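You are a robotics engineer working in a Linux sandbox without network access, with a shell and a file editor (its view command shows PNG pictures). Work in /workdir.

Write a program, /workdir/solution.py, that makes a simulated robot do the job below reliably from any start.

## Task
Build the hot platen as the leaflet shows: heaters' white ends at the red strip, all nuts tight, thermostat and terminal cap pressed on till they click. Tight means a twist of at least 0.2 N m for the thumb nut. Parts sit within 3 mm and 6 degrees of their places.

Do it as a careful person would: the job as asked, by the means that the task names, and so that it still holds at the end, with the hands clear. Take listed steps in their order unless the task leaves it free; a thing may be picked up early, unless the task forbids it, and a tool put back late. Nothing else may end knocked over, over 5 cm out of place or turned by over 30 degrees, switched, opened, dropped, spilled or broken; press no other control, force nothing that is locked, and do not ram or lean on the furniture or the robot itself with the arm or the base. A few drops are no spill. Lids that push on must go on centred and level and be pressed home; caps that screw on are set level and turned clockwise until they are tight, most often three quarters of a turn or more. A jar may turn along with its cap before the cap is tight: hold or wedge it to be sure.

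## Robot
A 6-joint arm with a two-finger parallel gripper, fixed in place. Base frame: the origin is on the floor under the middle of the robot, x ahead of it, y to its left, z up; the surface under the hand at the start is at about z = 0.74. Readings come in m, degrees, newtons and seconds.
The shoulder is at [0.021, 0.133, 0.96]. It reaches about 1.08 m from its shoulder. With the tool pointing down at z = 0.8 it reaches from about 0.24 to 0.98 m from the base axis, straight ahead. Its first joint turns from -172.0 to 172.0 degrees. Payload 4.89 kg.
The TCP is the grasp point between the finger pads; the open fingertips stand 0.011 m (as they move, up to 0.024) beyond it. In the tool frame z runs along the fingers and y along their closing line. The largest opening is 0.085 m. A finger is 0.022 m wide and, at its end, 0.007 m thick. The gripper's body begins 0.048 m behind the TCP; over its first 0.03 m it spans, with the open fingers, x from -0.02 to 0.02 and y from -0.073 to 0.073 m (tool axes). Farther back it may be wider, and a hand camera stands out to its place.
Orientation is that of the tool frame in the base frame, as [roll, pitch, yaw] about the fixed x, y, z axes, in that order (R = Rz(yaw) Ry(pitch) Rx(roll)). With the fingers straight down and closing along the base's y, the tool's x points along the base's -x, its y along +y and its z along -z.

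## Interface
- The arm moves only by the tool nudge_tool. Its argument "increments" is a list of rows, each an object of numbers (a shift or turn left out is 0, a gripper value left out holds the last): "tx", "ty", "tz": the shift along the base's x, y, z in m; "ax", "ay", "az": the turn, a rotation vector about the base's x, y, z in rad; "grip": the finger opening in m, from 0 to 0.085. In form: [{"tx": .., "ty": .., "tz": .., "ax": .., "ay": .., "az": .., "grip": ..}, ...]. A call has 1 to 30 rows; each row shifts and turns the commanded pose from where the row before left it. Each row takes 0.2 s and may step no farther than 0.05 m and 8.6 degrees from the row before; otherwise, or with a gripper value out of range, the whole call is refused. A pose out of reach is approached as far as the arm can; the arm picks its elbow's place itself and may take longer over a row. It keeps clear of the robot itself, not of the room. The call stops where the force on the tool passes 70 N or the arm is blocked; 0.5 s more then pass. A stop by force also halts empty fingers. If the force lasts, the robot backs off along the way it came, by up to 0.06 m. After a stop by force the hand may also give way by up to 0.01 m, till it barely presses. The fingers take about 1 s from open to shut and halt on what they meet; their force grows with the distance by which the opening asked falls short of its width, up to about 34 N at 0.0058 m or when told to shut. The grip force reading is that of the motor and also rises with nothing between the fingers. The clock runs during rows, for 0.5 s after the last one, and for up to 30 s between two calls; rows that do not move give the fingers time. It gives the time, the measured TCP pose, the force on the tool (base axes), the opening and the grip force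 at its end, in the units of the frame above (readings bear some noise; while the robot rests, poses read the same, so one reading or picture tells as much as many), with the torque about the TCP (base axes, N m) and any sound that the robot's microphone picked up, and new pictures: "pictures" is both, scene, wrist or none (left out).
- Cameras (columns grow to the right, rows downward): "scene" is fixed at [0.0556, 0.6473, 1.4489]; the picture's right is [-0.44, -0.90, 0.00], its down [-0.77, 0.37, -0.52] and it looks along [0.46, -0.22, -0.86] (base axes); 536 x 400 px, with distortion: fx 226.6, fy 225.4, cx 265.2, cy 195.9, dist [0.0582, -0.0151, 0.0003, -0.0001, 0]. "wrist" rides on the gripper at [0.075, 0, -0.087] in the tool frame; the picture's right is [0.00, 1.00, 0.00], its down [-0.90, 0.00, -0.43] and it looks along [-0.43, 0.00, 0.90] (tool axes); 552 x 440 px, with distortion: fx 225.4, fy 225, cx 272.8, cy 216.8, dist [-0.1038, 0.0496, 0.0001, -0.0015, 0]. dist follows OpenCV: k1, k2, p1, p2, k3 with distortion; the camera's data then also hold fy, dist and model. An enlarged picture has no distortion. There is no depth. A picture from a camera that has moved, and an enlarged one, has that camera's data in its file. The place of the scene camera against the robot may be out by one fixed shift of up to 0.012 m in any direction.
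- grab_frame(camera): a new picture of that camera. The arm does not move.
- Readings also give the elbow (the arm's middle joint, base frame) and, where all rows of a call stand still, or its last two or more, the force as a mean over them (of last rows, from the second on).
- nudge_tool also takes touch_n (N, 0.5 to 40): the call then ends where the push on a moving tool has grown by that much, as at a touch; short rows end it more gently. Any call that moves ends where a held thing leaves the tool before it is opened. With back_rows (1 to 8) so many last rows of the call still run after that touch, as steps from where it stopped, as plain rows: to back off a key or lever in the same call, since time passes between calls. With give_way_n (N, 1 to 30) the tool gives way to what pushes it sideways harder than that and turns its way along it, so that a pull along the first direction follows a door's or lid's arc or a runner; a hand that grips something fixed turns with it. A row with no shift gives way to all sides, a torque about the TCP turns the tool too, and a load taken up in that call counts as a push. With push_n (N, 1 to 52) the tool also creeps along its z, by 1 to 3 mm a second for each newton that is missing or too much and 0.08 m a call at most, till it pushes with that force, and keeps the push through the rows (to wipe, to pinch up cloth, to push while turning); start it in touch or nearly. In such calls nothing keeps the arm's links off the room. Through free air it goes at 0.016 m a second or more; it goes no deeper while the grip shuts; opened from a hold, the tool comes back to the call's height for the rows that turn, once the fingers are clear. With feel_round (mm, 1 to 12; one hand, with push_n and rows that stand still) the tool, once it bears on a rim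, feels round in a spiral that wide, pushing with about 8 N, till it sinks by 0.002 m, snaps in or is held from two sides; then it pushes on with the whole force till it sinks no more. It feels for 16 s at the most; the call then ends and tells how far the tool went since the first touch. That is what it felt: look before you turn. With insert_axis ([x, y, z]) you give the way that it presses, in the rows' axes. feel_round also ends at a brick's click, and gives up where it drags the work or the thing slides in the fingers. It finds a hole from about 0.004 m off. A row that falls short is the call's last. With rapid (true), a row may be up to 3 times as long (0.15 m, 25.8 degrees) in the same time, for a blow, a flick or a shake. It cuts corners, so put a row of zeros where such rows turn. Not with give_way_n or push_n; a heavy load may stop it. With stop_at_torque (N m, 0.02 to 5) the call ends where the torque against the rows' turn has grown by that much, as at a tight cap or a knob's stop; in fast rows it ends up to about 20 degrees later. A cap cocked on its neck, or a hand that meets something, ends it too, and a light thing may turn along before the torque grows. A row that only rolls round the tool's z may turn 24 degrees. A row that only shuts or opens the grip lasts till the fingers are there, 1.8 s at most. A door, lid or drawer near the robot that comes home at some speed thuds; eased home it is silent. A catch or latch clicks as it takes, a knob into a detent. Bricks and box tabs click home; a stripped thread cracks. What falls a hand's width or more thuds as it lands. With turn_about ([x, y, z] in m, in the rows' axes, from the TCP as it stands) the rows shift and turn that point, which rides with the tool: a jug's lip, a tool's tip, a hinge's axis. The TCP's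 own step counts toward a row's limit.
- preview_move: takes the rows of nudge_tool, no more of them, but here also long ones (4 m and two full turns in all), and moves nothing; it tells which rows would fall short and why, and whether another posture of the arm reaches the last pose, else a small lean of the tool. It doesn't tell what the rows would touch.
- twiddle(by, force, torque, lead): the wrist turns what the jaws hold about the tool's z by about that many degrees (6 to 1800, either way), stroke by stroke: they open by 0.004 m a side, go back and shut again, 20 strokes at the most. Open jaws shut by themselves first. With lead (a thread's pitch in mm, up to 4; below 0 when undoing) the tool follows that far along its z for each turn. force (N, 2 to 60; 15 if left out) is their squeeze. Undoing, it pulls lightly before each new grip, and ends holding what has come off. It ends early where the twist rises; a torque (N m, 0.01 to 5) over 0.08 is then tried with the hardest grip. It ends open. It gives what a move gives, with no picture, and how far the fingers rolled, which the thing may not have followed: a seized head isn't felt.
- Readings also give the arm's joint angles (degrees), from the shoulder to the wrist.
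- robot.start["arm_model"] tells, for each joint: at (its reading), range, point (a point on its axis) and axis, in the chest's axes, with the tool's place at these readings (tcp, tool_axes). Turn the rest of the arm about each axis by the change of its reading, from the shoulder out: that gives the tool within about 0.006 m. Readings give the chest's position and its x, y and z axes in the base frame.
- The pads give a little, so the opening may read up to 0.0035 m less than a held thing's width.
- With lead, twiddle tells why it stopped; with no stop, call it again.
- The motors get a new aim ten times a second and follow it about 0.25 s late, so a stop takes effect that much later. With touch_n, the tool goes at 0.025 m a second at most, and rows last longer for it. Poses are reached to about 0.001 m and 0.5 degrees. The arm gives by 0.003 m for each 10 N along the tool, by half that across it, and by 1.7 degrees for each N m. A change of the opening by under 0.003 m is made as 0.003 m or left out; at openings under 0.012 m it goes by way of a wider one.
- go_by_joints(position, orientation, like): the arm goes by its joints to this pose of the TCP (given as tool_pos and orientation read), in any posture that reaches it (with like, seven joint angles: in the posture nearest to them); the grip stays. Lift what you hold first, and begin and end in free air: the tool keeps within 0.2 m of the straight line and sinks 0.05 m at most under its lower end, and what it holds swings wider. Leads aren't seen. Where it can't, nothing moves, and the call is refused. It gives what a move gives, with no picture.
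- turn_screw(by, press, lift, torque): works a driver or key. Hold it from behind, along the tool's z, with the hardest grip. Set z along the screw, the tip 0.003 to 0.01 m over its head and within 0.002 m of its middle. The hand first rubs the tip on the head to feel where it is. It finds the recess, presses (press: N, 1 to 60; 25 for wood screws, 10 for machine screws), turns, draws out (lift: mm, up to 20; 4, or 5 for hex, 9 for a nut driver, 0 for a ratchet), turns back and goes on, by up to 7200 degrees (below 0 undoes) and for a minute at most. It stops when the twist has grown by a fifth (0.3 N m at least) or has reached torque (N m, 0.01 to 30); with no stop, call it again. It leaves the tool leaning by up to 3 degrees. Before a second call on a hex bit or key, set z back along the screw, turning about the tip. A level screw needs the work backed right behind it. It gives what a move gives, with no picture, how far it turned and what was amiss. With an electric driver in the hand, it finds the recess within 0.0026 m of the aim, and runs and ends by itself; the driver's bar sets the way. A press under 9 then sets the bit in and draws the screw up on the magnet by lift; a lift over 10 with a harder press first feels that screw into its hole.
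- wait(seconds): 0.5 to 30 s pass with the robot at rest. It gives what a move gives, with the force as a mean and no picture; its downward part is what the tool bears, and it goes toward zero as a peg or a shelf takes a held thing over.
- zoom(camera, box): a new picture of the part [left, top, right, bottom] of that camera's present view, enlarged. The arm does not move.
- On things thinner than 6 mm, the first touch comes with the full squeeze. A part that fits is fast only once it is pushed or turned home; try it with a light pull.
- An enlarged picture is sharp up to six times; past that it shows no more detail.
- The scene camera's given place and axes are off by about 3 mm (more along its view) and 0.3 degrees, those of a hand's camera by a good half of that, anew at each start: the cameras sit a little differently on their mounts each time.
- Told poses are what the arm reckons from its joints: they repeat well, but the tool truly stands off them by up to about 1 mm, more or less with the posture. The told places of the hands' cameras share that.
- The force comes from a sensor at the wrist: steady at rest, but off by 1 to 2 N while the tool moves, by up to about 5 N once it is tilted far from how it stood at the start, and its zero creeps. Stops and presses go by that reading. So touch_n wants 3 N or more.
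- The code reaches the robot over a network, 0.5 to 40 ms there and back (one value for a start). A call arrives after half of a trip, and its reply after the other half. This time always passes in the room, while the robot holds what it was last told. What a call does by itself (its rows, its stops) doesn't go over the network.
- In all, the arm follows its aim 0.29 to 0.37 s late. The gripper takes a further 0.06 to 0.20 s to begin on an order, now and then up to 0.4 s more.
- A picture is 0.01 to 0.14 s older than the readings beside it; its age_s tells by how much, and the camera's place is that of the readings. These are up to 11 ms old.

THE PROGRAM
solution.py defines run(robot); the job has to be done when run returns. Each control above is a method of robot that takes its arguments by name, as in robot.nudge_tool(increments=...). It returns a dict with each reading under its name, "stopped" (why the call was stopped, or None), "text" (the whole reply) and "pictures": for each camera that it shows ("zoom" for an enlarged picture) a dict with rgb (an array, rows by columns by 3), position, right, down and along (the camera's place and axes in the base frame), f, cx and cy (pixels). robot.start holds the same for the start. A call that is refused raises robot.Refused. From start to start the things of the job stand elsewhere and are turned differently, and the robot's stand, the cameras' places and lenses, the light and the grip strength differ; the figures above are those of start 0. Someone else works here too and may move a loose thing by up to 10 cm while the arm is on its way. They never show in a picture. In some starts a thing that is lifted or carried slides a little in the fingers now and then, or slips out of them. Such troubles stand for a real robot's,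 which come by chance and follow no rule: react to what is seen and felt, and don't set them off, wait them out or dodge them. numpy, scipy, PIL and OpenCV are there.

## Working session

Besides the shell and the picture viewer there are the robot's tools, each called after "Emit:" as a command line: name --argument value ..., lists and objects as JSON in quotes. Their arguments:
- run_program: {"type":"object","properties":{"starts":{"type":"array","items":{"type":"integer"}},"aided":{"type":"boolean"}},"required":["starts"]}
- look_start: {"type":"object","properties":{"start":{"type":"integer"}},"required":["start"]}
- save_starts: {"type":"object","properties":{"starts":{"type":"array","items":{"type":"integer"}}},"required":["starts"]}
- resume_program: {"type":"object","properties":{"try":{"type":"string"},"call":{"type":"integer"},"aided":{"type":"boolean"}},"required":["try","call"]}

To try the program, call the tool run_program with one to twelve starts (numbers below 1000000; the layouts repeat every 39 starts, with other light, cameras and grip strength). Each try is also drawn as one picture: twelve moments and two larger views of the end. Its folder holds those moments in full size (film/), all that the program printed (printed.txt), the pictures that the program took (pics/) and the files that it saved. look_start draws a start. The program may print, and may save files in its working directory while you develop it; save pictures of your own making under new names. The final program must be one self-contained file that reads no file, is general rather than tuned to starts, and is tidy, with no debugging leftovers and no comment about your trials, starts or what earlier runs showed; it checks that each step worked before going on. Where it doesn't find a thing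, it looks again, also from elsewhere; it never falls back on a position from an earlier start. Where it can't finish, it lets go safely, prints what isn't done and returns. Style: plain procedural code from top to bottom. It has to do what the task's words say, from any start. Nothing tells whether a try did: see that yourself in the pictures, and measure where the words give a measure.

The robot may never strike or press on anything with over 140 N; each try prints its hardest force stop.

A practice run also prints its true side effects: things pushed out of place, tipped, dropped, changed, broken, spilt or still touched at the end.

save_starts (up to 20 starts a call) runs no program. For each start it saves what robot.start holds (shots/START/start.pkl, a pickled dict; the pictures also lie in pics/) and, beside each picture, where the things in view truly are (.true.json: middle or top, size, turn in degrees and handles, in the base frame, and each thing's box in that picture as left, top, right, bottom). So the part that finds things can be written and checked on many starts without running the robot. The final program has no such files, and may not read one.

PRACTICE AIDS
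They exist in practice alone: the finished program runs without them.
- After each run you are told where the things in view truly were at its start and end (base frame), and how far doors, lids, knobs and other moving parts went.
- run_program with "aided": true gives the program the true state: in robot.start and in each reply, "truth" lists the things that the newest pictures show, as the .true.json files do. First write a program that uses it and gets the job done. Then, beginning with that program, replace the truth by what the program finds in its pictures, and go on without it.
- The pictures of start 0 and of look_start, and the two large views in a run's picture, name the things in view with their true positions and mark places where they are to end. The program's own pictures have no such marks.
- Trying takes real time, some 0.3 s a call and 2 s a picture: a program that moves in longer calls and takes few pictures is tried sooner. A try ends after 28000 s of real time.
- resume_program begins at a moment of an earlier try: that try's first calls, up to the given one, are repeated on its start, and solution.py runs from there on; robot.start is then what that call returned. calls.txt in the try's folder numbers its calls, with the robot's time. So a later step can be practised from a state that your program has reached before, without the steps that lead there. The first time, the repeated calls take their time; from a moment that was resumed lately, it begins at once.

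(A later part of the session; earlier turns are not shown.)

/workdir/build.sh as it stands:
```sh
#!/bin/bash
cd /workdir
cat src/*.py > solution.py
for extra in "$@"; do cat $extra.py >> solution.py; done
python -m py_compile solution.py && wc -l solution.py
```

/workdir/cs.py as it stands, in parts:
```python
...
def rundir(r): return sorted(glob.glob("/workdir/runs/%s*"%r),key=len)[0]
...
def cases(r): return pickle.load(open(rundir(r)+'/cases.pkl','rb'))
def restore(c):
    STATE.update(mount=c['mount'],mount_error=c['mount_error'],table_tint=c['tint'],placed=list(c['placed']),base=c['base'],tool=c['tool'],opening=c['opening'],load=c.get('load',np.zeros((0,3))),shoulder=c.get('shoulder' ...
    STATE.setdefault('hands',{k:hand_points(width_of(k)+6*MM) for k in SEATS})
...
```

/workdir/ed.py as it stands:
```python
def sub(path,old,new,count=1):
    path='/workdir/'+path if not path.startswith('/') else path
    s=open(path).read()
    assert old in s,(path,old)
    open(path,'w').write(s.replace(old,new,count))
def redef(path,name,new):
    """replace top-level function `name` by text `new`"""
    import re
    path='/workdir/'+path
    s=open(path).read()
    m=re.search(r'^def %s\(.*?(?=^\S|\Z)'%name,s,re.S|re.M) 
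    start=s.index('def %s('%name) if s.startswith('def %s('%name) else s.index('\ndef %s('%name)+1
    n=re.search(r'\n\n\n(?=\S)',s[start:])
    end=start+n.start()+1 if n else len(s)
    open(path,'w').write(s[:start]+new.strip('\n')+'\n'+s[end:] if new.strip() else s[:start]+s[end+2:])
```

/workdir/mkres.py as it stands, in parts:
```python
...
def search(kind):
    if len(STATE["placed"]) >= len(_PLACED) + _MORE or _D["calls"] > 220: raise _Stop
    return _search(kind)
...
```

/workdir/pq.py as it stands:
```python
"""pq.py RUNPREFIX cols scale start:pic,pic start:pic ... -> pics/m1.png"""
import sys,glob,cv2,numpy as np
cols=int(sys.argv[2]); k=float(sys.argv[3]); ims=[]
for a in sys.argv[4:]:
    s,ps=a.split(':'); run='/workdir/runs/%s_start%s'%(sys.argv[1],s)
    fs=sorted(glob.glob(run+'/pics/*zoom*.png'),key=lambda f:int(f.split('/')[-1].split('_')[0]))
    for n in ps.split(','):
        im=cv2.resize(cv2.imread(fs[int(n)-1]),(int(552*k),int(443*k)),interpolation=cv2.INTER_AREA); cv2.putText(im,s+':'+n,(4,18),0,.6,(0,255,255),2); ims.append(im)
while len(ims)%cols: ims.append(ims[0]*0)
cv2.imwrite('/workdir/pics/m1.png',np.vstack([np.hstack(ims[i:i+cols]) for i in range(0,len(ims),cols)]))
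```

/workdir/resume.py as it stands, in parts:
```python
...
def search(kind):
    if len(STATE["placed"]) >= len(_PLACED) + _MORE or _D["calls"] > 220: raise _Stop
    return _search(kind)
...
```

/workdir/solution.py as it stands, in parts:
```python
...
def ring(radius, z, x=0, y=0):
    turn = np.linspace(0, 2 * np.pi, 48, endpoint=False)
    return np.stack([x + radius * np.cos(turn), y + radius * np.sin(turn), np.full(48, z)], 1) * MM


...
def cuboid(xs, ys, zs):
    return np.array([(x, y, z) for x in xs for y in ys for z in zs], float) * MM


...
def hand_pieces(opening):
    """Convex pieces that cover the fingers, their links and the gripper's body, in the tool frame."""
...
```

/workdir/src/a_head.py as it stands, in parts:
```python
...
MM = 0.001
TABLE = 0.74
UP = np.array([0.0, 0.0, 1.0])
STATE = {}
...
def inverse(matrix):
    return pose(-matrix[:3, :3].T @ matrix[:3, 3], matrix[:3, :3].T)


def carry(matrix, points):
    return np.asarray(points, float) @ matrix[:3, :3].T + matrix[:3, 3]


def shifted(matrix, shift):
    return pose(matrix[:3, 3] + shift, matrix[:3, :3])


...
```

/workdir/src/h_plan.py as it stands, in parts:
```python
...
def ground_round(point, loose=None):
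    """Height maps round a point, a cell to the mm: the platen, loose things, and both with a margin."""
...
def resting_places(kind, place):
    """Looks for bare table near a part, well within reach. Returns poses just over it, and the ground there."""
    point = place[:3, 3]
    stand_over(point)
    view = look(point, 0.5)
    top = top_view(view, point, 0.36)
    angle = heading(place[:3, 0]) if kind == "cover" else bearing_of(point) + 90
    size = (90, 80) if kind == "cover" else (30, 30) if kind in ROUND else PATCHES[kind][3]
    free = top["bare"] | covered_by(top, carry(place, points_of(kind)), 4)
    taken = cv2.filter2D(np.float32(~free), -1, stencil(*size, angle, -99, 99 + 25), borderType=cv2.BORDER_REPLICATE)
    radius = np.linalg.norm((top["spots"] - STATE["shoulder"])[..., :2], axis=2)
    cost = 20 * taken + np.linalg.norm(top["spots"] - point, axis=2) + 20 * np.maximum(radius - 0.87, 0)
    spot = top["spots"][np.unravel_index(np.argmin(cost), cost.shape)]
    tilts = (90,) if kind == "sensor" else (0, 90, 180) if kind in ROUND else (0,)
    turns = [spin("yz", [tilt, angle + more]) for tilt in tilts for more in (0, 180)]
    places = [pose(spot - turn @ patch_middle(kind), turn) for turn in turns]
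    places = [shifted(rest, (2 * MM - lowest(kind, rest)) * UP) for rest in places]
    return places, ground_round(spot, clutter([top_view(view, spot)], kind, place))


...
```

Emit:
resume_program --try "021_start12" --call 281

```text
start 12: the program ran to its end; ended at 500 s after 47 calls; force stops 0; side effects: none; picture: runs/038_start12/film.png
truly, at the start (base frame, m): cartridge heater middle [0.421, 0.722, 0.758], turned 132.0 degrees; cartridge heater middle [0.345, 0.769, 0.758], turned -70.0 degrees; cartridge heater middle [0.484, 0.683, 0.758], turned -47.0 degrees; cartridge heater middle [0.509, 0.656, 0.758], turned -47.0 degrees; heat sensor middle [0.738, 0.506, 0.754], turned -131.0 degrees; copper clamp bar middle [0.407, 0.407, 0.745], turned 149.0 degrees; insulating block middle [0.323, 0.759, 0.746], turned 49.0 degrees; copper clamp bar middle [0.325, 0.591, 0.745], turned 107.0 degrees; insulating block middle [0.235, 0.799, 0.746], turned 48.0 degrees; platen cover middle [0.888, 0.317, 0.767], turned 166.0 degrees; white spacer middle [0.62, 0.673, 0.747], turned 86.0 degrees; white spacer middle [0.587, 0.378, 0.747], turned 171.0 degrees; white spacer middle [0.635, 0.285, 0.747], turned 128.0 degrees; white spacer middle [0.762, 0.16, 0.747], turned 61.0 degrees; safety thermostat middle [0.675, 0.514, 0.749], turned -3.0 degrees; terminal cap middle [0.71, 0.238, 0.749], turned -95.0 degrees
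truly, at the end (base frame, m): cartridge heater middle [0.518, 0.501, 0.762], turned -45.0 degrees; cartridge heater middle [0.497, 0.521, 0.762], turned -45.0 degrees; cartridge heater middle [0.543, 0.475, 0.762], turned -45.0 degrees; cartridge heater middle [0.565, 0.454, 0.762], turned -45.0 degrees; heat sensor middle [0.517, 0.474, 0.771], turned -139.0 degrees; copper clamp bar middle [0.407, 0.407, 0.745], turned 149.0 degrees; insulating block middle [0.323, 0.759, 0.746], turned 49.0 degrees; copper clamp bar middle [0.567, 0.525, 0.774], turned 135.0 degrees; insulating block middle [0.235, 0.799, 0.746], turned 48.0 degrees; white spacer middle [0.62, 0.673, 0.747], turned 86.0 degrees; white spacer middle [0.587, 0.378, 0.747], turned 171.0 degrees; white spacer middle [0.635, 0.285, 0.747], turned 128.0 degrees; white spacer middle [0.762, 0.16, 0.747], turned 61.0 degrees; safety thermostat middle [0.545, 0.502, 0.775], turned -7.0 degrees; terminal cap middle [0.71, 0.238, 0.749], turned -95.0 degrees; thumb nut middle [0.612, 0.34, 0.747], turned -38.0 degrees
[('bar', 1), ('block', 2), ('spacer', 4), ('cover', 1), ('nut', 4), ('cap', 1)]
```

```bash
cd /workdir && python sm.py 038 300; grep -v drift runs/038_start12/log.txt | head -20 | cut -c1-160; python sm.py 022_start8 200 | sed -n 10,40p; python mkres.py 022_start8 244
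```

```text
== 038_start12 499 c47 p13 END 7 | [('bar', 1), ('block', 2), ('spacer', 4), ('cover', 1), ('nut', 4), ('cap', 1)]
   438s p2 bar NO: <tilt88 z8> lay_flat
   433 c2 p0   . wait {'seconds': 0.5} [489.3 528.2 950.2] F [-0.8, -0.3, 0.2] [-0.52, -0.22, 0.11] 0.0853   
   433 c2 p0 sightings () bar -> () 
   433 c2 p0 > inspect bar [385 593 740]
   435 c4 p1  sightings ({}) bar -> (([405 414 752],152),([391 568 752],80)) 
   438 c6 p2  identify ([388.7 569.5 748.8 88.5 -0.1 80.2],1)
   438 c6 p2  identify ([388.6 569.5 748.8 88.7 -0.1 80.2],1)
   438 c6 p2 inspect  -> ([388.7 569.5 748.8 88.5 -0.1 80.2],({},{})) 
   438 c6 p2 > add_part bar [388.7 569.5 748.8 88.5 -0.1 80.2] ({},{})
   457 c16 p2  lay_flat  -> True 
   457 c16 p2 add_part  -> False 
   461 c18 p3 recover_base  -> True 
   461 c18 p3 recover_base [ 0.1 -0. -0. -0. 0. 0. ] best 0.75 of 12
   461 c18 p3 > inspect bar [394 569 749]
   464 c20 p4  sightings ({}) bar -> (([398 569 752],80),([403 413 752],148)) 
   466 c22 p5  identify ([397.4 567.4 739.4 -0. -0.1 79.9],1)
   466 c22 p5  identify ([397.4 567.4 739.4 -0. -0.1 79.9],1)
   466 c22 p5 inspect  -> ([397.4 567.4 740. 0. 0. 79.9],({},{})) 
   466 c22 p5 > add_part bar [397.4 567.4 740. 0. 0. 79.9] ({},{})
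   466 c22 p5  plan_grasp  -> (4.87,[ 401.6 591.1 766.3 -180.  0. -100.1],0,[551.2 541.6 794.7 180. 0. -45.1]) 
   474 c26 p6   refit  -> ([397.4 567.1 739.7 0. 0.2 79.9],1) 
   794s p154 spacer NO: <tilt89 z8> c133 cr82 shove
   822s p158 spacer NO: <tilt89 z8> c35.2 set_down
   858s p164 spacer NO: <tilt89 z8> c19.4 touch7@c572 TAKEFAIL@p167
   883s p170 spacer NO: <tilt91 z8> c38.8 touch7@c588 TAKEFAIL@p173
   904s p176 spacer NO: <tilt90 z8> c58.8 touch7@c604 TAKEFAIL@p179
   925s p182 spacer NO: <tilt90 z8> c70.8 shove
   952s p186 spacer NO: <tilt90 z8> c14.4 TAKEFAIL@p187
   965s p190 spacer NO: <tilt91 z8> c33.7 set_down
  1036s p204 cover NO: LEFT THE@c689
  1063s p209 cover NO: LEFT THE@c707
  1195s p232 nut NO: LEFT THE@c798
  1220s p236 nut NO: <tilt179 z15> c49.5 set_down
  1262s p242 nut NO: <tilt90 z12> touch7@c839 TAKEFAIL@p245
  1286s p248 nut NO: <tilt90 z12> c31.2 touch7@c857 TAKEFAIL@p251
  1311s p254 nut NO: <tilt90 z12> c50.7 touch7@c875 TAKEFAIL@p257
  1334s p260 nut NO: <tilt90 z12> c68.7 shove
  1432s p278 cap NO: THUD@c963 [DROP table]
  1516s p302 cap NO: n281 n282 n283 n284 SURVEY@p284 <tilt89 z11> set_down
1844 solution.py
call 844 nut [0.628 0.3   0.753]
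```

Emit:
resume_program --try "022_start8" --call 844

```text
start 8: the program ran to its end; ended at 1635 s after 138 calls; force stops 0; side effects: none; picture: runs/039_start8/film.png
truly, at the start (base frame, m): cartridge heater middle [0.419, 0.809, 0.746], turned -49.0 degrees; cartridge heater middle [0.435, 0.707, 0.758], turned -63.0 degrees; cartridge heater middle [0.452, 0.675, 0.758], turned -63.0 degrees; cartridge heater middle [0.468, 0.643, 0.758], turned -63.0 degrees; heat sensor middle [0.712, 0.492, 0.754], turned -167.0 degrees; copper clamp bar middle [0.381, 0.429, 0.745], turned 123.0 degrees; insulating block middle [0.271, 0.918, 0.746], turned 53.0 degrees; copper clamp bar middle [0.296, 0.588, 0.745], turned -165.0 degrees; insulating block middle [0.305, 0.796, 0.746], turned -100.0 degrees; platen cover middle [0.884, 0.331, 0.767], turned -180.0 degrees; white spacer middle [0.556, 0.281, 0.747], turned -30.0 degrees; white spacer middle [0.573, 0.206, 0.747], turned -172.0 degrees; white spacer middle [0.396, 0.575, 0.747], turned -24.0 degrees; white spacer middle [0.596, 0.378, 0.747], turned -86.0 degrees; safety thermostat middle [0.676, 0.553, 0.749], turned -53.0 degrees; terminal cap middle [0.76, 0.166, 0.749], turned 52.0 degrees
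truly, at the end (base frame, m): platen cover middle [0.529, 0.489, 0.808], turned -45.0 degrees; terminal cap middle [0.76, 0.166, 0.749], turned 52.0 degrees; thumb nut middle [0.502, 0.35, 0.747], turned -105.0 degrees; thumb nut middle [0.543, 0.4, 0.815], turned 47.0 degrees; thumb nut middle [0.515, 0.575, 0.821], turned 46.0 degrees; thumb nut middle [0.617, 0.473, 0.821], turned 178.0 degrees; heater plate middle [0.529, 0.488, 0.78], turned -45.0 degrees; sensor stand middle [0.597, 0.612, 0.75], turned -45.0 degrees; leaflet middle [0.743, 0.717, 0.873], turned -51.0 degrees; heater stand middle [0.444, 0.691, 0.749], turned -63.0 degrees
[('nut', 1), ('cap', 1)]
```

```bash
cd /workdir && python sm.py 039 300; grep -v drift runs/039_start8/log.txt | head -20 | cut -c1-260; python pq.py 039 3 0.7 8:2,3,4,5,6,7
```

```text
== 039_start8 1635 c138 p39 END 18 | [('nut', 1), ('cap', 1)]
  1287s p2 nut NO: <tilt90 z12> touch7@c15 TAKEFAIL@p5
  1312s p8 nut NO: <tilt90 z12> c31.2 touch7@c33 TAKEFAIL@p11
  1336s p14 nut NO: <tilt90 z12> c50.6 touch7@c51 TAKEFAIL@p17
  1361s p20 nut NO: <tilt90 z12> c69 shove
  1391s p24 nut NO: <tilt90 z12> refit 0.439@p26 set_down
  1281 c2 p0   . wait {'seconds': 0.5} [487.5 529.6 950.7] F [-0.2, 1.2, 1.0] [-0.31, 1.32, 1.28] 0.0848   
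  1281 c2 p0 sightings () nut -> () 
  1281 c2 p0 > inspect nut [628 300 753]
  1283 c4 p1  sightings ({}) nut -> (([629 299 752],0),([502 350 752],0)) 
  1287 c8 p2  identify ([ 632.7 291.4 753.4 -179.1 89.7 -60.9],0.846)
  1287 c8 p2  identify ([632.7 291.5 753.2 171. 89.7 -71. ],0.848)
  1287 c8 p2 inspect  -> ([632.7 291.5 752.8 171. 89.7 -71. ],({},{})) 
  1287 c8 p2 > add_part nut [632.7 291.5 752.8 171. 89.7 -71. ] ({},{})
  1290 c10 p3  resting_places  -> (([632.7 291.5 742. 0. 0. 117. ],[632.7 291.5 742. 0. 0. -63. ],[ 637.2 282.5 754.7 -117. 90.  0. ],[628.1 300.4 754.7 63. 90. 0. ],[632.7 291.5 757. 180. 0. -63. ],[632.7 291.5 757. 180. 0. 117. ]),{}) 
  1290 c10 p3  plan_grasp  -> (11.4,[621.2 313.1 766.5 180. -45. -62.1],0,[ 619.1 288.6 766.5 -180. 45.3 -168. ]) 
  1297 c14 p4   refit  -> ([632.7 291.6 752.9 167.1 89.7 -74.8],0.68) 
  1299 c15 p4     . nudge_tool {'touch_n': 7} [621.9 313.3 782.2] F [0.4, 3.7, 1.3]  0.0323   stopped in row 7: the force on the tool changed by as much as was asked; th
  1299 c15 p4      TOUCH at [ 11.1 -0.6 -10.7 0. -0.6 -0.2] lean 44
  1302 c18 p5  take  -> None 
  1302 c18 p5 add_part  -> False 
  1304 c20 p6 recover_base  -> True 
  1304 c20 p6 recover_base [-0.1 -0.1 -0. -0. 0. -0. ] best 0.92 of 22
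  1304 c20 p6 > inspect nut [628 300 753]
  1308 c22 p7  sightings ({}) nut -> (([629 299 752],0),([502 350 752],0)) 
  1312 c26 p8  identify ([632.7 291.6 753.4 171. 89.6 -71. ],0.839)
```

View /workdir/pics/m1.png

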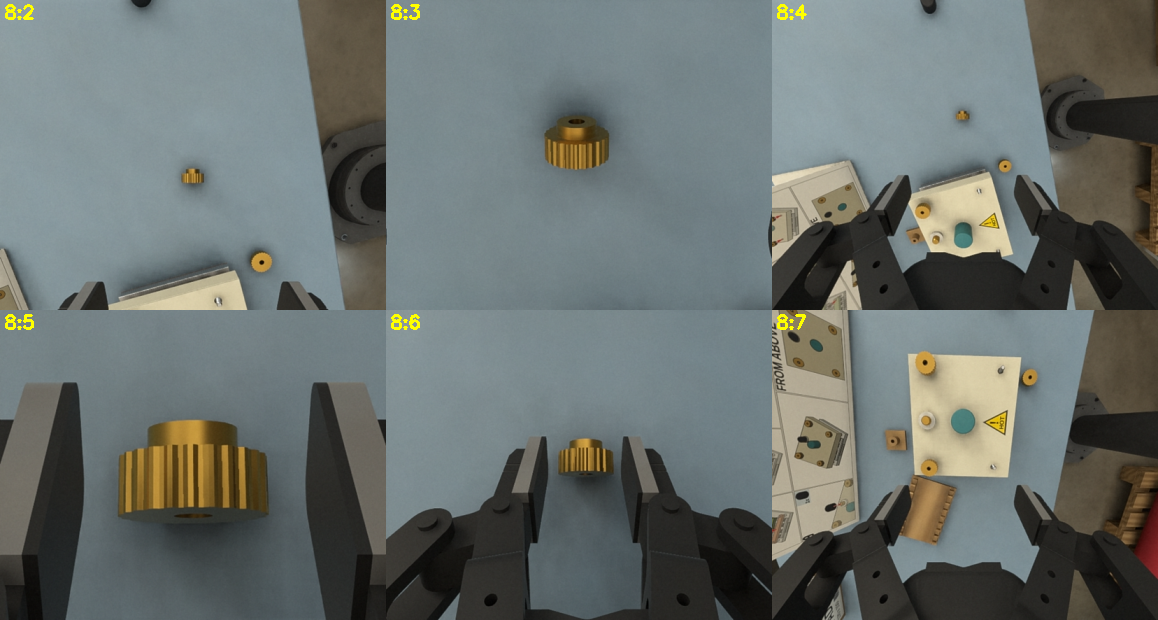

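```bash
cd /workdir && cat > t30.py <<'EOF'
from cs import *
import re,glob
for r in sorted(glob.glob('runs/0[23]*')+glob.glob('runs/019*')):
    r=r.split('/')[1]
    try: L=open(rundir(r)+'/log.txt').read().splitlines(); C=cases(r)
    except Exception: continue
    for i,l in enumerate(L):
        if 'plan_grasp  -> ' in l and 'inf' not in l: last=l
        if 'TOUCH at' in l and int(l.split()[-1])>15:
            p=int(re.search(r' p(\d+)',l)[1]); c=[c for c in C if c['pic']<=p][-1]; restore(c)
            if c['name']!='refit': continue
            pos=np.array([float(x) for x in re.findall(r'-?\d+\.?\d*',l.split('[')[1].split(']')[0])][:3])
            tool=shifted(c['tool'],-(0.035-np.linalg.norm(pos)*MM)*UP)
            g=ground_round(STATE['base'][:3,3]); H=g['layers'][1:-1,1:-1,0]; yy,xx=np.nonzero(H>0)
            P=carry(inverse(tool),np.stack([g['corner'][0]+xx*MM,g['corner'][1]+yy*MM,TABLE+H[yy,xx]],1))
            P=P[(P[:,2]<-.02)&(P[:,2]>-.3)]
            if len(P): k=np.argmin(np.hypot(P[:,0],P[:,1])); print(r,p,l.split()[-1],'%.0f short'%np.linalg.norm(pos),P[k]*1e3)
            else: print(r,p,'far')
EOF
python t30.py
```

```text
020_start50 231 far
020_start50 255 far
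020_start50 261 30 14 short [ 34.98 -93.35 -47.75]
020_start50 267 20 12 short [ 49.64 -92.19 -43.89]
020_start50 279 far
020_start50 291 far
020_start50 297 20 12 short [-45.3   92.68 -41.98]
020_start50 303 45 16 short [-24.78  90.18 -62.15]
020_start50 309 62 15 short [ -33.64   73.25 -123.94]
020_start87 108 far
020_start87 114 far
020_start87 120 far
020_start87 126 far
021_start3 77 61 5 short [ -26.43  -16.96 -156.26]
022_start6 74 far
022_start8 166 44 6 short [ -38.74   16.17 -104.09]
022_start8 172 55 33 short [-38.95  16.98 -92.47]
022_start8 178 45 12 short [-41.95  16.88 -98.96]
022_start8 244 44 16 short [-51.7    9.83 -89.21]
022_start8 250 45 15 short [-51.53   9.69 -88.93]
022_start8 256 44 19 short [-52.8   10.42 -85.52]
039_start8 4 44 15 short [-52.22  10.85 -89.47]
039_start8 10 44 14 short [-50.67  11.44 -90.18]
039_start8 16 44 17 short [-51.4   10.78 -86.84]
```

```bash
cd /workdir && cat > e13.py <<'EOF'
from ed import *
redef('src/h_plan.py','hand_points','''
def hand_points(opening):
    """Points all over the hand, its camera and the wrist, in the tool frame."""
    pieces = hand_pieces(opening) + [cuboid((45, 98), (-30, 30), (-120, -80))]
    shares = np.arange(4)[:, None] / 6
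    points = [(piece[:, None, None] * shares + piece[None, :, None] * (1 - shares)).reshape(-1, 3) for piece in pieces]
    points += [ring(54 if z > -120 else 46, z) for z in range(-78, -250, -11)]
    return np.unique(np.round(np.vstack(points), 4), axis=0)
''')
EOF
python e13.py; python mkres.py 022_start8 244; sed -i 's/_D\["calls"\] > 220/_D["calls"] > 60/' solution.py
```

```text
1845 solution.py
call 844 nut [0.628 0.3   0.753]
```

Emit:
resume_program --try "022_start8" --call 844

```text
start 8: the program ran to its end; ended at 1402 s after 74 calls; force stops 0; side effects: none; picture: runs/040_start8/film.png
truly, at the start (base frame, m): cartridge heater middle [0.419, 0.809, 0.746], turned -49.0 degrees; cartridge heater middle [0.435, 0.707, 0.758], turned -63.0 degrees; cartridge heater middle [0.452, 0.675, 0.758], turned -63.0 degrees; cartridge heater middle [0.468, 0.643, 0.758], turned -63.0 degrees; heat sensor middle [0.712, 0.492, 0.754], turned -167.0 degrees; copper clamp bar middle [0.381, 0.429, 0.745], turned 123.0 degrees; insulating block middle [0.271, 0.918, 0.746], turned 53.0 degrees; copper clamp bar middle [0.296, 0.588, 0.745], turned -165.0 degrees; insulating block middle [0.305, 0.796, 0.746], turned -100.0 degrees; platen cover middle [0.884, 0.331, 0.767], turned -180.0 degrees; white spacer middle [0.556, 0.281, 0.747], turned -30.0 degrees; white spacer middle [0.573, 0.206, 0.747], turned -172.0 degrees; white spacer middle [0.396, 0.575, 0.747], turned -24.0 degrees; white spacer middle [0.596, 0.378, 0.747], turned -86.0 degrees; safety thermostat middle [0.676, 0.553, 0.749], turned -53.0 degrees; terminal cap middle [0.76, 0.166, 0.749], turned 52.0 degrees
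truly, at the end (base frame, m): platen cover middle [0.53, 0.489, 0.808], turned -45.0 degrees; terminal cap middle [0.76, 0.166, 0.749], turned 52.0 degrees; thumb nut middle [0.502, 0.35, 0.747], turned -105.0 degrees; thumb nut middle [0.642, 0.274, 0.747], turned -35.0 degrees; thumb nut middle [0.515, 0.575, 0.821], turned 46.0 degrees; thumb nut middle [0.617, 0.473, 0.821], turned 178.0 degrees; heater plate middle [0.529, 0.488, 0.78], turned -45.0 degrees; sensor stand middle [0.597, 0.612, 0.75], turned -45.0 degrees; leaflet middle [0.743, 0.717, 0.873], turned -51.0 degrees; heater stand middle [0.444, 0.691, 0.749], turned -63.0 degrees
[('nut', 2), ('cap', 1)]
```

```bash
cd /workdir && python sm.py 040 300; grep -E "plan_grasp|TOUCH" runs/040_start8/log.txt | head -20 | cut -c1-200
```

```text
== 040_start8 1402 c74 p18 END 17 | [('nut', 2), ('cap', 1)]
  1288s p2 nut NO: <tilt90 z12> c35 set_down
  1328s p8 nut NO: <tilt89 z12> c35 set_down
  1364s p14 nut NO: <tilt89 z12> set_down
  1290 c10 p3  plan_grasp  -> (35,[627.6 301.5 771.9 180. 0. 118.1],2,[632.5 292.4 773.8 180. -1. 117. ]) 
  1331 c34 p9  plan_grasp  -> (35,[631.9 292.4 771.9 180. 0. 116.9],2,[636.4 283.5 773.8 180. 0.2 116.1]) 
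  1367 c58 p15  plan_grasp  -> (11.3,[629.9 295.5 766.5 180. -45. -64.1],0,[ 627.1 271. 766.6 180. 44.6 -169.8]) 
```

```bash
cd /workdir && cat > e14.py <<'EOF'
from ed import *
sub('src/h_plan.py','''    spot = top["spots"][np.unravel_index(np.argmin(cost), cost.shape)]
''','''    cost += 2 * np.maximum(0.25 - np.linalg.norm(top["spots"] - STATE["base"][:3, 3], axis=2), 0)
    spot = top["spots"].reshape(-1, 3)[np.argmin(cost)]
''')
EOF
python e14.py; ./build.sh dev; ls runs | sed 's/.*start//' | sort -n | uniq | tr '\n' ' '; df -h /workdir | tail -1
```

```text
1820 solution.py
0 1 2 3 4 5 6 7 8 9 10 11 12 13 14 15 16 17 18 19 45 50 56 58 87 88 91 96 /dev/vda        252G  2.1G   80G   3% /
```

Emit:
run_program --starts '[41,47,48,57,97,43,53,39,42,44,54,55]'

```text
start 41: the program ran to its end; ended at 1655 s after 699 calls; force stops 0; side effects: none; picture: runs/041_start41/film.png
truly, at the start (base frame, m): cartridge heater middle [0.345, 0.748, 0.757], turned -71.0 degrees; cartridge heater middle [0.414, 0.683, 0.758], turned -47.0 degrees; cartridge heater middle [0.438, 0.657, 0.758], turned -47.0 degrees; cartridge heater middle [0.478, 0.565, 0.746], turned 135.0 degrees; heat sensor middle [0.801, 0.474, 0.754], turned 162.0 degrees; copper clamp bar middle [0.334, 0.505, 0.745], turned 149.0 degrees; insulating block middle [0.315, 0.758, 0.746], turned 43.0 degrees; copper clamp bar middle [0.329, 0.604, 0.745], turned -52.0 degrees; insulating block middle [0.163, 0.805, 0.746], turned -162.0 degrees; platen cover middle [0.818, 0.236, 0.767], turned -41.0 degrees; white spacer middle [0.555, 0.723, 0.747], turned -8.0 degrees; white spacer middle [0.418, 0.397, 0.747], turned -76.0 degrees; white spacer middle [0.618,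 0.253, 0.747], turned -97.0 degrees; white spacer middle [0.642, 0.388, 0.747], turned 47.0 degrees; safety thermostat middle [0.719, 0.486, 0.749], turned 69.0 degrees; terminal cap middle [0.676, 0.189, 0.749], turned -50.0 degrees
truly, at the end (base frame, m): platen cover middle [0.53, 0.489, 0.808], turned -45.0 degrees; terminal cap middle [0.569, 0.528, 0.822], turned -21.0 degrees; thumb nut middle [0.618, 0.474, 0.815], turned -5.0 degrees; thumb nut middle [0.516, 0.576, 0.815], turned -180.0 degrees; thumb nut middle [0.443, 0.502, 0.815], turned 102.0 degrees; thumb nut middle [0.545, 0.4, 0.815], turned -139.0 degrees; heater plate middle [0.53, 0.488, 0.78], turned -45.0 degrees; sensor stand middle [0.597, 0.612, 0.75], turned -45.0 degrees; heater stand middle [0.428, 0.667, 0.749], turned -48.0 degrees; leaflet middle [0.819, 0.683, 0.873], turned -46.0 degrees
The platen is built.

start 47: the program ran to its end; ended at 1688 s after 678 calls; force stops 0; side effects: none; picture: runs/041_start47/film.png
truly, at the start (base frame, m): cartridge heater middle [0.419, 0.809, 0.746], turned -49.0 degrees; cartridge heater middle [0.436, 0.707, 0.758], turned -63.0 degrees; cartridge heater middle [0.452, 0.675, 0.758], turned -63.0 degrees; cartridge heater middle [0.469, 0.643, 0.758], turned -63.0 degrees; heat sensor middle [0.712, 0.491, 0.754], turned -167.0 degrees; copper clamp bar middle [0.381, 0.429, 0.745], turned 123.0 degrees; insulating block middle [0.271, 0.918, 0.746], turned 53.0 degrees; copper clamp bar middle [0.296, 0.588, 0.745], turned -165.0 degrees; insulating block middle [0.305, 0.796, 0.746], turned -100.0 degrees; platen cover middle [0.884, 0.331, 0.767], turned -180.0 degrees; white spacer middle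 [0.556, 0.281, 0.747], turned -30.0 degrees; white spacer middle [0.573, 0.206, 0.747], turned -172.0 degrees; white spacer middle [0.396, 0.575, 0.747], turned -24.0 degrees; white spacer middle [0.596, 0.378, 0.747], turned -86.0 degrees; safety thermostat middle [0.676, 0.553, 0.749], turned -53.0 degrees; terminal cap middle [0.76, 0.166, 0.749], turned 52.0 degrees
truly, at the end (base frame, m): platen cover middle [0.528, 0.487, 0.808], turned -43.0 degrees; terminal cap middle [0.566, 0.527, 0.822], turned 86.0 degrees; thumb nut middle [0.544, 0.4, 0.815], turned 158.0 degrees; thumb nut middle [0.511, 0.574, 0.815], turned 118.0 degrees; thumb nut middle [0.44, 0.499, 0.815], turned -36.0 degrees; thumb nut middle [0.616, 0.475, 0.815], turned 158.0 degrees; heater plate middle [0.528, 0.487, 0.78], turned -43.0 degrees; sensor stand middle [0.598, 0.612, 0.75], turned -45.0 degrees; leaflet middle [0.743, 0.717, 0.873], turned -51.0 degrees; heater stand middle [0.444, 0.691, 0.749], turned -63.0 degrees
The platen is built.

start 48: the program ran to its end; ended at 1511 s after 598 calls; force stops 0; side effects: none; picture: runs/041_start48/film.png
truly, at the start (base frame, m): cartridge heater middle [0.266, 0.736, 0.746], turned 151.0 degrees; cartridge heater middle [0.456, 0.704, 0.758], turned -41.0 degrees; cartridge heater middle [0.483, 0.68, 0.758], turned -41.0 degrees; cartridge heater middle [0.51, 0.656, 0.758], turned -41.0 degrees; copper clamp bar middle [0.466, 0.836, 0.745], turned 141.0 degrees; insulating block middle [0.264, 0.541, 0.746], turned 157.0 degrees; copper clamp bar middle [0.322, 0.721, 0.745], turned -137.0 degrees; insulating block middle [0.198, 0.752, 0.746], turned -152.0 degrees; platen cover middle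 [0.862, 0.253, 0.767], turned 45.0 degrees; white spacer middle [0.415, 0.579, 0.747], turned -34.0 degrees; white spacer middle [0.7, 0.419, 0.747], turned 103.0 degrees; white spacer middle [0.716, 0.579, 0.747], turned -119.0 degrees; white spacer middle [0.676, 0.535, 0.747], turned -161.0 degrees; safety thermostat middle [0.666, 0.586, 0.749], turned -16.0 degrees; terminal cap middle [0.647, 0.121, 0.749], turned -147.0 degrees; thumb nut middle [0.584, 0.328, 0.747], turned -84.0 degrees
truly, at the end (base frame, m): platen cover middle [0.531, 0.487, 0.808], turned -45.0 degrees; terminal cap middle [0.57, 0.526, 0.822], turned -118.0 degrees; thumb nut middle [0.516, 0.575, 0.815], turned -39.0 degrees; thumb nut middle [0.443, 0.502, 0.815], turned 59.0 degrees; thumb nut middle [0.545, 0.4, 0.815], turned -153.0 degrees; thumb nut middle [0.618, 0.474, 0.815], turned 35.0 degrees; heater plate middle [0.531, 0.488, 0.78], turned -45.0 degrees; sensor stand middle [0.598, 0.612, 0.75], turned -45.0 degrees; heater stand middle [0.47, 0.692, 0.749], turned -41.0 degrees; leaflet middle [0.851, 0.676, 0.873], turned -46.0 degrees
The platen is built.

start 57: the program ran to its end; ended at 1419 s after 977 calls; force stops 0; side effects: none; picture: runs/041_start57/film.png
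truly, at the start (base frame, m): cartridge heater middle [0.29, 0.748, 0.758], turned -87.0 degrees; cartridge heater middle [0.422, 0.695, 0.758], turned -45.0 degrees; cartridge heater middle [0.447, 0.67, 0.758], turned -45.0 degrees; cartridge heater middle [0.473, 0.644, 0.758], turned -45.0 degrees; heat sensor middle [0.349, 0.521, 0.754], turned 119.0 degrees; copper clamp bar middle [0.25, 0.547, 0.745], turned -39.0 degrees; insulating block middle [0.311, 0.767, 0.746], turned 33.0 degrees; copper clamp bar middle [0.382, 0.603, 0.745], turned -43.0 degrees; insulating block middle [0.241, 0.907, 0.746], turned -74.0 degrees; platen cover middle [0.826, 0.225, 0.767], turned 163.0 degrees; white spacer middle [0.471, 0.4, 0.747], turned 97.0 degrees; white spacer middle [0.692, 0.567, 0.747], turned 175.0 degrees; white spacer middle [0.587, 0.239, 0.747], turned 69.0 degrees; white spacer middle [0.756, 0.4, 0.747], turned -128.0 degrees; safety thermostat middle [0.663, 0.637, 0.749], turned -92.0 degrees; terminal cap middle [0.693, 0.346, 0.749], turned -55.0 degrees
truly, at the end (base frame, m): platen cover middle [0.53, 0.488, 0.811], turned -45.0 degrees; terminal cap middle [0.693, 0.346, 0.749], turned -55.0 degrees; thumb nut middle [0.556, 0.305, 0.747], turned 143.0 degrees; thumb nut middle [0.458, 0.313, 0.747], turned -45.0 degrees; thumb nut middle [0.508, 0.343, 0.747], turned -115.0 degrees; thumb nut middle [0.639, 0.354, 0.747], turned -45.0 degrees; heater plate middle [0.53, 0.488, 0.78], turned -45.0 degrees; sensor stand middle [0.597, 0.612, 0.75], turned -45.0 degrees; heater stand middle [0.435, 0.683, 0.749], turned -45.0 degrees; leaflet middle [0.801, 0.702, 0.873], turned -40.0 degrees
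Not done: cover (1), nut (4), cap (1)

start 97: the program ran to its end; ended at 1639 s after 619 calls; force stops 0; side effects: none; picture: runs/041_start97/film.png
truly, at the start (base frame, m): cartridge heater middle [0.329, 0.808, 0.758], turned -42.0 degrees; cartridge heater middle [0.356, 0.784, 0.758], turned -42.0 degrees; cartridge heater middle [0.383, 0.76, 0.758], turned -42.0 degrees; cartridge heater middle [0.434, 0.678, 0.746], turned 145.0 degrees; heat sensor middle [0.505, 0.601, 0.754], turned -76.0 degrees; copper clamp bar middle [0.251, 0.622, 0.745], turned 64.0 degrees; insulating block middle [0.179, 0.692, 0.746], turned 51.0 degrees; copper clamp bar middle [0.037, 0.81, 0.745], turned -136.0 degrees; insulating block middle [0.169, 0.843, 0.746], turned 44.0 degrees; platen cover middle [0.786, 0.404, 0.767], turned -149.0 degrees; white spacer middle [0.552, 0.683, 0.747], turned -125.0 degrees; white spacer middle [0.564, 0.283, 0.747], turned 34.0 degrees; white spacer middle [0.608, 0.31, 0.747], turned 144.0 degrees; white spacer middle [0.388, 0.333, 0.747], turned -129.0 degrees; safety thermostat middle [0.558, 0.627, 0.749], turned 143.0 degrees; terminal cap middle [0.625, 0.259, 0.749], turned 166.0 degrees
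truly, at the end (base frame, m): platen cover middle [0.424, 0.524, 0.808], turned -45.0 degrees; terminal cap middle [0.462, 0.563, 0.822], turned -164.0 degrees; thumb nut middle [0.512, 0.509, 0.815], turned 140.0 degrees; thumb nut middle [0.337, 0.537, 0.815], turned 145.0 degrees; thumb nut middle [0.41, 0.611, 0.815], turned -117.0 degrees; thumb nut middle [0.438, 0.436, 0.815], turned -172.0 degrees; heater plate middle [0.424, 0.523, 0.78], turned -45.0 degrees; sensor stand middle [0.491, 0.647, 0.75], turned -45.0 degrees; leaflet middle [0.669, 0.755, 0.873], turned -46.0 degrees; heater stand middle [0.369, 0.772, 0.749], turned -42.0 degrees
The platen is built.

start 43: the program ran to its end; ended at 1769 s after 730 calls; force stops 0; side effects: none; picture: runs/041_start43/film.png
truly, at the start (base frame, m): cartridge heater middle [0.904, 0.319, 0.746], turned 63.0 degrees; cartridge heater middle [0.832, 0.245, 0.758], turned -73.0 degrees; cartridge heater middle [0.842, 0.211, 0.758], turned -73.0 degrees; cartridge heater middle [0.853, 0.176, 0.758], turned -73.0 degrees; heat sensor middle [0.797, -0.201, 0.754], turned 118.0 degrees; copper clamp bar middle [0.696, 0.469, 0.745], turned 2.0 degrees; insulating block middle [0.962, 0.169, 0.746], turned 92.0 degrees; copper clamp bar middle [0.89, 0.365, 0.745], turned 171.0 degrees; insulating block middle [0.986, 0.463, 0.746], turned -32.0 degrees; platen cover middle [0.982, -0.329, 0.767], turned 158.0 degrees; white spacer middle [0.64, 0.042, 0.747], turned 54.0 degrees; white spacer middle [0.662, 0.13, 0.747], turned -125.0 degrees; white spacer middle [0.603, 0.122, 0.747], turned -33.0 degrees; white spacer middle [0.769, -0.105, 0.747], turned -127.0 degrees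; terminal cap middle [0.696, -0.219, 0.749], turned 19.0 degrees; thumb nut middle [0.663, -0.134, 0.747], turned -77.0 degrees
truly, at the end (base frame, m): platen cover middle [0.77, 0.019, 0.808], turned -90.0 degrees; terminal cap middle [0.825, 0.019, 0.822], turned 36.0 degrees; thumb nut middle [0.822, 0.091, 0.815], turned -37.0 degrees; thumb nut middle [0.718, 0.091, 0.815], turned 172.0 degrees; thumb nut middle [0.717, -0.053, 0.815], turned 161.0 degrees; thumb nut middle [0.821, -0.053, 0.815], turned -120.0 degrees; heater plate middle [0.77, 0.019, 0.78], turned -90.0 degrees; sensor stand middle [0.905, 0.06, 0.75], turned -90.0 degrees; heater stand middle [0.837, 0.228, 0.749], turned -73.0 degrees; leaflet middle [1.108, 0.045, 0.873], turned -90.0 degrees
The platen is built.

start 53: the program ran to its end; ended at 1637 s after 653 calls; force stops 0; side effects: none; picture: runs/041_start53/film.png
truly, at the start (base frame, m): cartridge heater middle [0.653, 0.489, 0.746], turned 143.0 degrees; cartridge heater middle [0.633, 0.328, 0.758], turned -47.0 degrees; cartridge heater middle [0.657, 0.302, 0.758], turned -47.0 degrees; cartridge heater middle [0.682, 0.275, 0.758], turned -47.0 degrees; heat sensor middle [0.538, 0.263, 0.764], turned 28.0 degrees; copper clamp bar middle [0.569, 0.236, 0.745], turned -41.0 degrees; insulating block middle [0.615, 0.505, 0.746], turned 43.0 degrees; copper clamp bar middle [0.591, 0.116, 0.745], turned -50.0 degrees; insulating block middle [0.579, 0.637, 0.746], turned 62.0 degrees; platen cover middle [1.066, -0.068, 0.767], turned 35.0 degrees; white spacer middle [0.743, 0.058, 0.747], turned 16.0 degrees; white spacer middle [0.859, -0.08, 0.747], turned 19.0 degrees; white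 spacer middle [0.669, 0.029, 0.747], turned -63.0 degrees; terminal cap middle [0.875, -0.127, 0.749], turned -23.0 degrees; thumb nut middle [0.808, -0.022, 0.747], turned 122.0 degrees; thumb nut middle [0.776, 0.015, 0.747], turned -131.0 degrees
truly, at the end (base frame, m): platen cover middle [0.777, 0.17, 0.808], turned -45.0 degrees; terminal cap middle [0.816, 0.208, 0.822], turned -15.0 degrees; thumb nut middle [0.763, 0.257, 0.815], turned -151.0 degrees; thumb nut middle [0.791, 0.082, 0.815], turned -152.0 degrees; thumb nut middle [0.865, 0.155, 0.815], turned -64.0 degrees; thumb nut middle [0.69, 0.184, 0.815], turned -118.0 degrees; heater plate middle [0.777, 0.169, 0.78], turned -45.0 degrees; sensor stand middle [0.845, 0.293, 0.75], turned -45.0 degrees; heater stand middle [0.645, 0.315, 0.749], turned -48.0 degrees; leaflet middle [1.03, 0.398, 0.873], turned -38.0 degrees
The platen is built.

start 39: the program ran to its end; ended at 1529 s after 636 calls; force stops 0; side effects: none; picture: runs/041_start39/film.png
truly, at the start (base frame, m): cartridge heater middle [0.315, 0.697, 0.75], turned 104.0 degrees; cartridge heater middle [0.414, 0.706, 0.758], turned -22.0 degrees; cartridge heater middle [0.448, 0.693, 0.758], turned -22.0 degrees; cartridge heater middle [0.481, 0.68, 0.758], turned -22.0 degrees; heat sensor middle [0.658, 0.707, 0.754], turned 56.0 degrees; copper clamp bar middle [0.155, 0.851, 0.745], turned 36.0 degrees; insulating block middle [0.488, 0.829, 0.746], turned -46.0 degrees; copper clamp bar middle [0.339, 0.516, 0.745], turned 154.0 degrees; insulating block middle [0.33, 0.875, 0.746], turned 41.0 degrees; platen cover middle [0.904, 0.37, 0.767], turned -76.0 degrees; white spacer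 middle [0.457, 0.464, 0.747], turned 151.0 degrees; white spacer middle [0.775, 0.546, 0.747], turned -58.0 degrees; white spacer middle [0.714, 0.579, 0.747], turned -91.0 degrees; safety thermostat middle [0.657, 0.577, 0.749], turned -93.0 degrees; terminal cap middle [0.718, 0.192, 0.749], turned -112.0 degrees; thumb nut middle [0.527, 0.393, 0.747], turned 17.0 degrees
truly, at the end (base frame, m): platen cover middle [0.567, 0.524, 0.808], turned -45.0 degrees; terminal cap middle [0.606, 0.563, 0.822], turned -81.0 degrees; thumb nut middle [0.58, 0.436, 0.815], turned -71.0 degrees; thumb nut middle [0.654, 0.509, 0.815], turned 141.0 degrees; thumb nut middle [0.478, 0.538, 0.816], turned -109.0 degrees; thumb nut middle [0.552, 0.611, 0.816], turned -178.0 degrees; heater plate middle [0.566, 0.523, 0.78], turned -45.0 degrees; sensor stand middle [0.633, 0.647, 0.75], turned -45.0 degrees; leaflet middle [0.796, 0.757, 0.873], turned -43.0 degrees; heater stand middle [0.431, 0.7, 0.749], turned -22.0 degrees
The platen is built.

start 42: the program ran to its end; ended at 1500 s after 620 calls; force stops 0; side effects: none; picture: runs/041_start42/film.png
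truly, at the start (base frame, m): cartridge heater middle [0.52, 0.799, 0.746], turned -158.0 degrees; cartridge heater middle [0.472, 0.648, 0.758], turned -43.0 degrees; cartridge heater middle [0.498, 0.624, 0.758], turned -43.0 degrees; cartridge heater middle [0.524, 0.599, 0.758], turned -43.0 degrees; heat sensor middle [0.754, 0.518, 0.754], turned -33.0 degrees; copper clamp bar middle [0.278, 0.557, 0.745], turned 40.0 degrees; insulating block middle [0.332, 0.421, 0.746], turned 129.0 degrees; copper clamp bar middle [0.303, 0.707, 0.745], turned -134.0 degrees; insulating block middle [0.222, 0.806, 0.746], turned -159.0 degrees; platen cover middle [0.875, 0.241, 0.767], turned 37.0 degrees; white spacer middle [0.506, 0.318, 0.747], turned 86.0 degrees; white spacer middle [0.613, 0.315, 0.747], turned 172.0 degrees; white spacer middle [0.422, 0.422, 0.747], turned -100.0 degrees; white spacer middle [0.608, 0.265, 0.747], turned 98.0 degrees; safety thermostat middle [0.711, 0.502, 0.749], turned 86.0 degrees; terminal cap middle [0.701, 0.224, 0.749], turned -60.0 degrees
truly, at the end (base frame, m): platen cover middle [0.566, 0.451, 0.808], turned -45.0 degrees; terminal cap middle [0.605, 0.49, 0.822], turned -33.0 degrees; thumb nut middle [0.478, 0.467, 0.815], turned -159.0 degrees; thumb nut middle [0.579, 0.364, 0.815], turned -60.0 degrees; thumb nut middle [0.552, 0.54, 0.816], turned -139.0 degrees; thumb nut middle [0.653, 0.438, 0.816], turned -112.0 degrees; heater plate middle [0.566, 0.452, 0.78], turned -45.0 degrees; sensor stand middle [0.633, 0.576, 0.75], turned -45.0 degrees; heater stand middle [0.485, 0.636, 0.749], turned -43.0 degrees; leaflet middle [0.872, 0.631, 0.873], turned -51.0 degrees
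The platen is built.

start 44: the program ran to its end; ended at 1572 s after 629 calls; force stops 0; side effects: none; picture: runs/041_start44/film.png
truly, at the start (base frame, m): cartridge heater middle [0.365, 0.889, 0.758], turned 174.0 degrees; cartridge heater middle [0.449, 0.779, 0.758], turned -43.0 degrees; cartridge heater middle [0.476, 0.755, 0.758], turned -43.0 degrees; cartridge heater middle [0.502, 0.731, 0.758], turned -43.0 degrees; heat sensor middle [0.78, 0.487, 0.754], turned -64.0 degrees; copper clamp bar middle [0.209, 0.735, 0.745], turned -78.0 degrees; insulating block middle [0.333, 0.858, 0.746], turned 31.0 degrees; copper clamp bar middle [0.377, 0.661, 0.745], turned -74.0 degrees; insulating block middle [0.297, 0.918, 0.746], turned 31.0 degrees; platen cover middle [0.852, 0.384, 0.767], turned -38.0 degrees; white spacer middle [0.346, 0.478, 0.747], turned -21.0 degrees; white spacer middle [0.485, 0.359, 0.747], turned -82.0 degrees; white spacer middle [0.644, 0.334, 0.747], turned 56.0 degrees; white spacer middle [0.604, 0.763, 0.747], turned -18.0 degrees; safety thermostat middle [0.695, 0.527, 0.749], turned -32.0 degrees; terminal cap middle [0.679, 0.396, 0.749], turned -36.0 degrees
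truly, at the end (base frame, m): platen cover middle [0.529, 0.558, 0.808], turned -45.0 degrees; terminal cap middle [0.568, 0.597, 0.822], turned -21.0 degrees; thumb nut middle [0.442, 0.572, 0.815], turned 27.0 degrees; thumb nut middle [0.617, 0.544, 0.815], turned 140.0 degrees; thumb nut middle [0.544, 0.47, 0.815], turned -120.0 degrees; thumb nut middle [0.515, 0.646, 0.815], turned 115.0 degrees; heater plate middle [0.529, 0.558, 0.78], turned -45.0 degrees; sensor stand middle [0.598, 0.682, 0.75], turned -45.0 degrees; heater stand middle [0.462, 0.767, 0.749], turned -43.0 degrees; leaflet middle [0.709, 0.86, 0.873], turned -48.0 degrees
The platen is built.

start 54: the program ran to its end; ended at 1633 s after 655 calls; force stops 0; side effects: none; picture: runs/041_start54/film.png
truly, at the start (base frame, m): cartridge heater middle [0.399, 0.723, 0.746], turned -31.0 degrees; cartridge heater middle [0.439, 0.636, 0.758], turned -47.0 degrees; cartridge heater middle [0.464, 0.61, 0.758], turned -47.0 degrees; cartridge heater middle [0.489, 0.584, 0.758], turned -47.0 degrees; heat sensor middle [0.764, 0.38, 0.754], turned -33.0 degrees; copper clamp bar middle [0.298, 0.468, 0.745], turned 85.0 degrees; insulating block middle [0.311, 0.786, 0.746], turned -22.0 degrees; copper clamp bar middle [0.49, 0.297, 0.745], turned -34.0 degrees; insulating block middle [0.138, 0.628, 0.746], turned 145.0 degrees; platen cover middle [0.951, 0.307, 0.767], turned -6.0 degrees; white spacer middle [0.427, 0.271, 0.747], turned -92.0 degrees; white spacer middle [0.636, 0.481, 0.747], turned 173.0 degrees; white spacer middle [0.685, 0.405, 0.747], turned 147.0 degrees; safety thermostat middle [0.667, 0.535, 0.749], turned -119.0 degrees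; terminal cap middle [0.598, 0.208, 0.749], turned 175.0 degrees; thumb nut middle [0.691, 0.347, 0.747], turned -29.0 degrees
truly, at the end (base frame, m): platen cover middle [0.532, 0.418, 0.808], turned -44.0 degrees; terminal cap middle [0.571, 0.457, 0.822], turned -170.0 degrees; thumb nut middle [0.546, 0.33, 0.815], turned -116.0 degrees; thumb nut middle [0.443, 0.431, 0.815], turned -123.0 degrees; thumb nut middle [0.516, 0.505, 0.815], turned 47.0 degrees; thumb nut middle [0.619, 0.404, 0.815], turned -96.0 degrees; heater plate middle [0.531, 0.418, 0.78], turned -44.0 degrees; sensor stand middle [0.597, 0.541, 0.75], turned -45.0 degrees; leaflet middle [0.719, 0.672, 0.873], turned -45.0 degrees; heater stand middle [0.452, 0.623, 0.749], turned -47.0 degrees
The platen is built.

start 55: the program ran to its end; ended at 1533 s after 599 calls; force stops 0; side effects: none; picture: runs/041_start55/film.png
truly, at the start (base frame, m): cartridge heater middle [0.396, 0.64, 0.758], turned -50.0 degrees; cartridge heater middle [0.382, 0.734, 0.758], turned 119.0 degrees; cartridge heater middle [0.442, 0.585, 0.758], turned -50.0 degrees; cartridge heater middle [0.465, 0.557, 0.758], turned -50.0 degrees; copper clamp bar middle [0.436, 0.403, 0.745], turned 127.0 degrees; insulating block middle [0.377, 0.745, 0.746], turned 63.0 degrees; copper clamp bar middle [0.262, 0.775, 0.745], turned -157.0 degrees; insulating block middle [0.221, 0.611, 0.746], turned -60.0 degrees; platen cover middle [0.865, 0.233, 0.767], turned -84.0 degrees; white spacer middle [0.802, 0.393, 0.747], turned -80.0 degrees; white spacer middle [0.524, 0.331, 0.747], turned 13.0 degrees; white spacer middle [0.652, 0.38, 0.747], turned 123.0 degrees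; white spacer middle [0.608, 0.276, 0.747], turned 175.0 degrees; safety thermostat middle [0.769, 0.555, 0.749], turned -80.0 degrees; terminal cap middle [0.562, 0.235, 0.749], turned -58.0 degrees; thumb nut middle [0.73, 0.362, 0.747], turned -60.0 degrees
truly, at the end (base frame, m): platen cover middle [0.565, 0.453, 0.808], turned -45.0 degrees; terminal cap middle [0.604, 0.491, 0.822], turned -43.0 degrees; thumb nut middle [0.551, 0.54, 0.815], turned -4.0 degrees; thumb nut middle [0.579, 0.365, 0.815], turned -132.0 degrees; thumb nut middle [0.653, 0.438, 0.815], turned 53.0 degrees; thumb nut middle [0.477, 0.467, 0.815], turned -55.0 degrees; heater plate middle [0.565, 0.452, 0.78], turned -45.0 degrees; sensor stand middle [0.633, 0.576, 0.75], turned -45.0 degrees; heater stand middle [0.431, 0.599, 0.749], turned -50.0 degrees; leaflet middle [0.829, 0.692, 0.873], turned -45.0 degrees
The platen is built.
```

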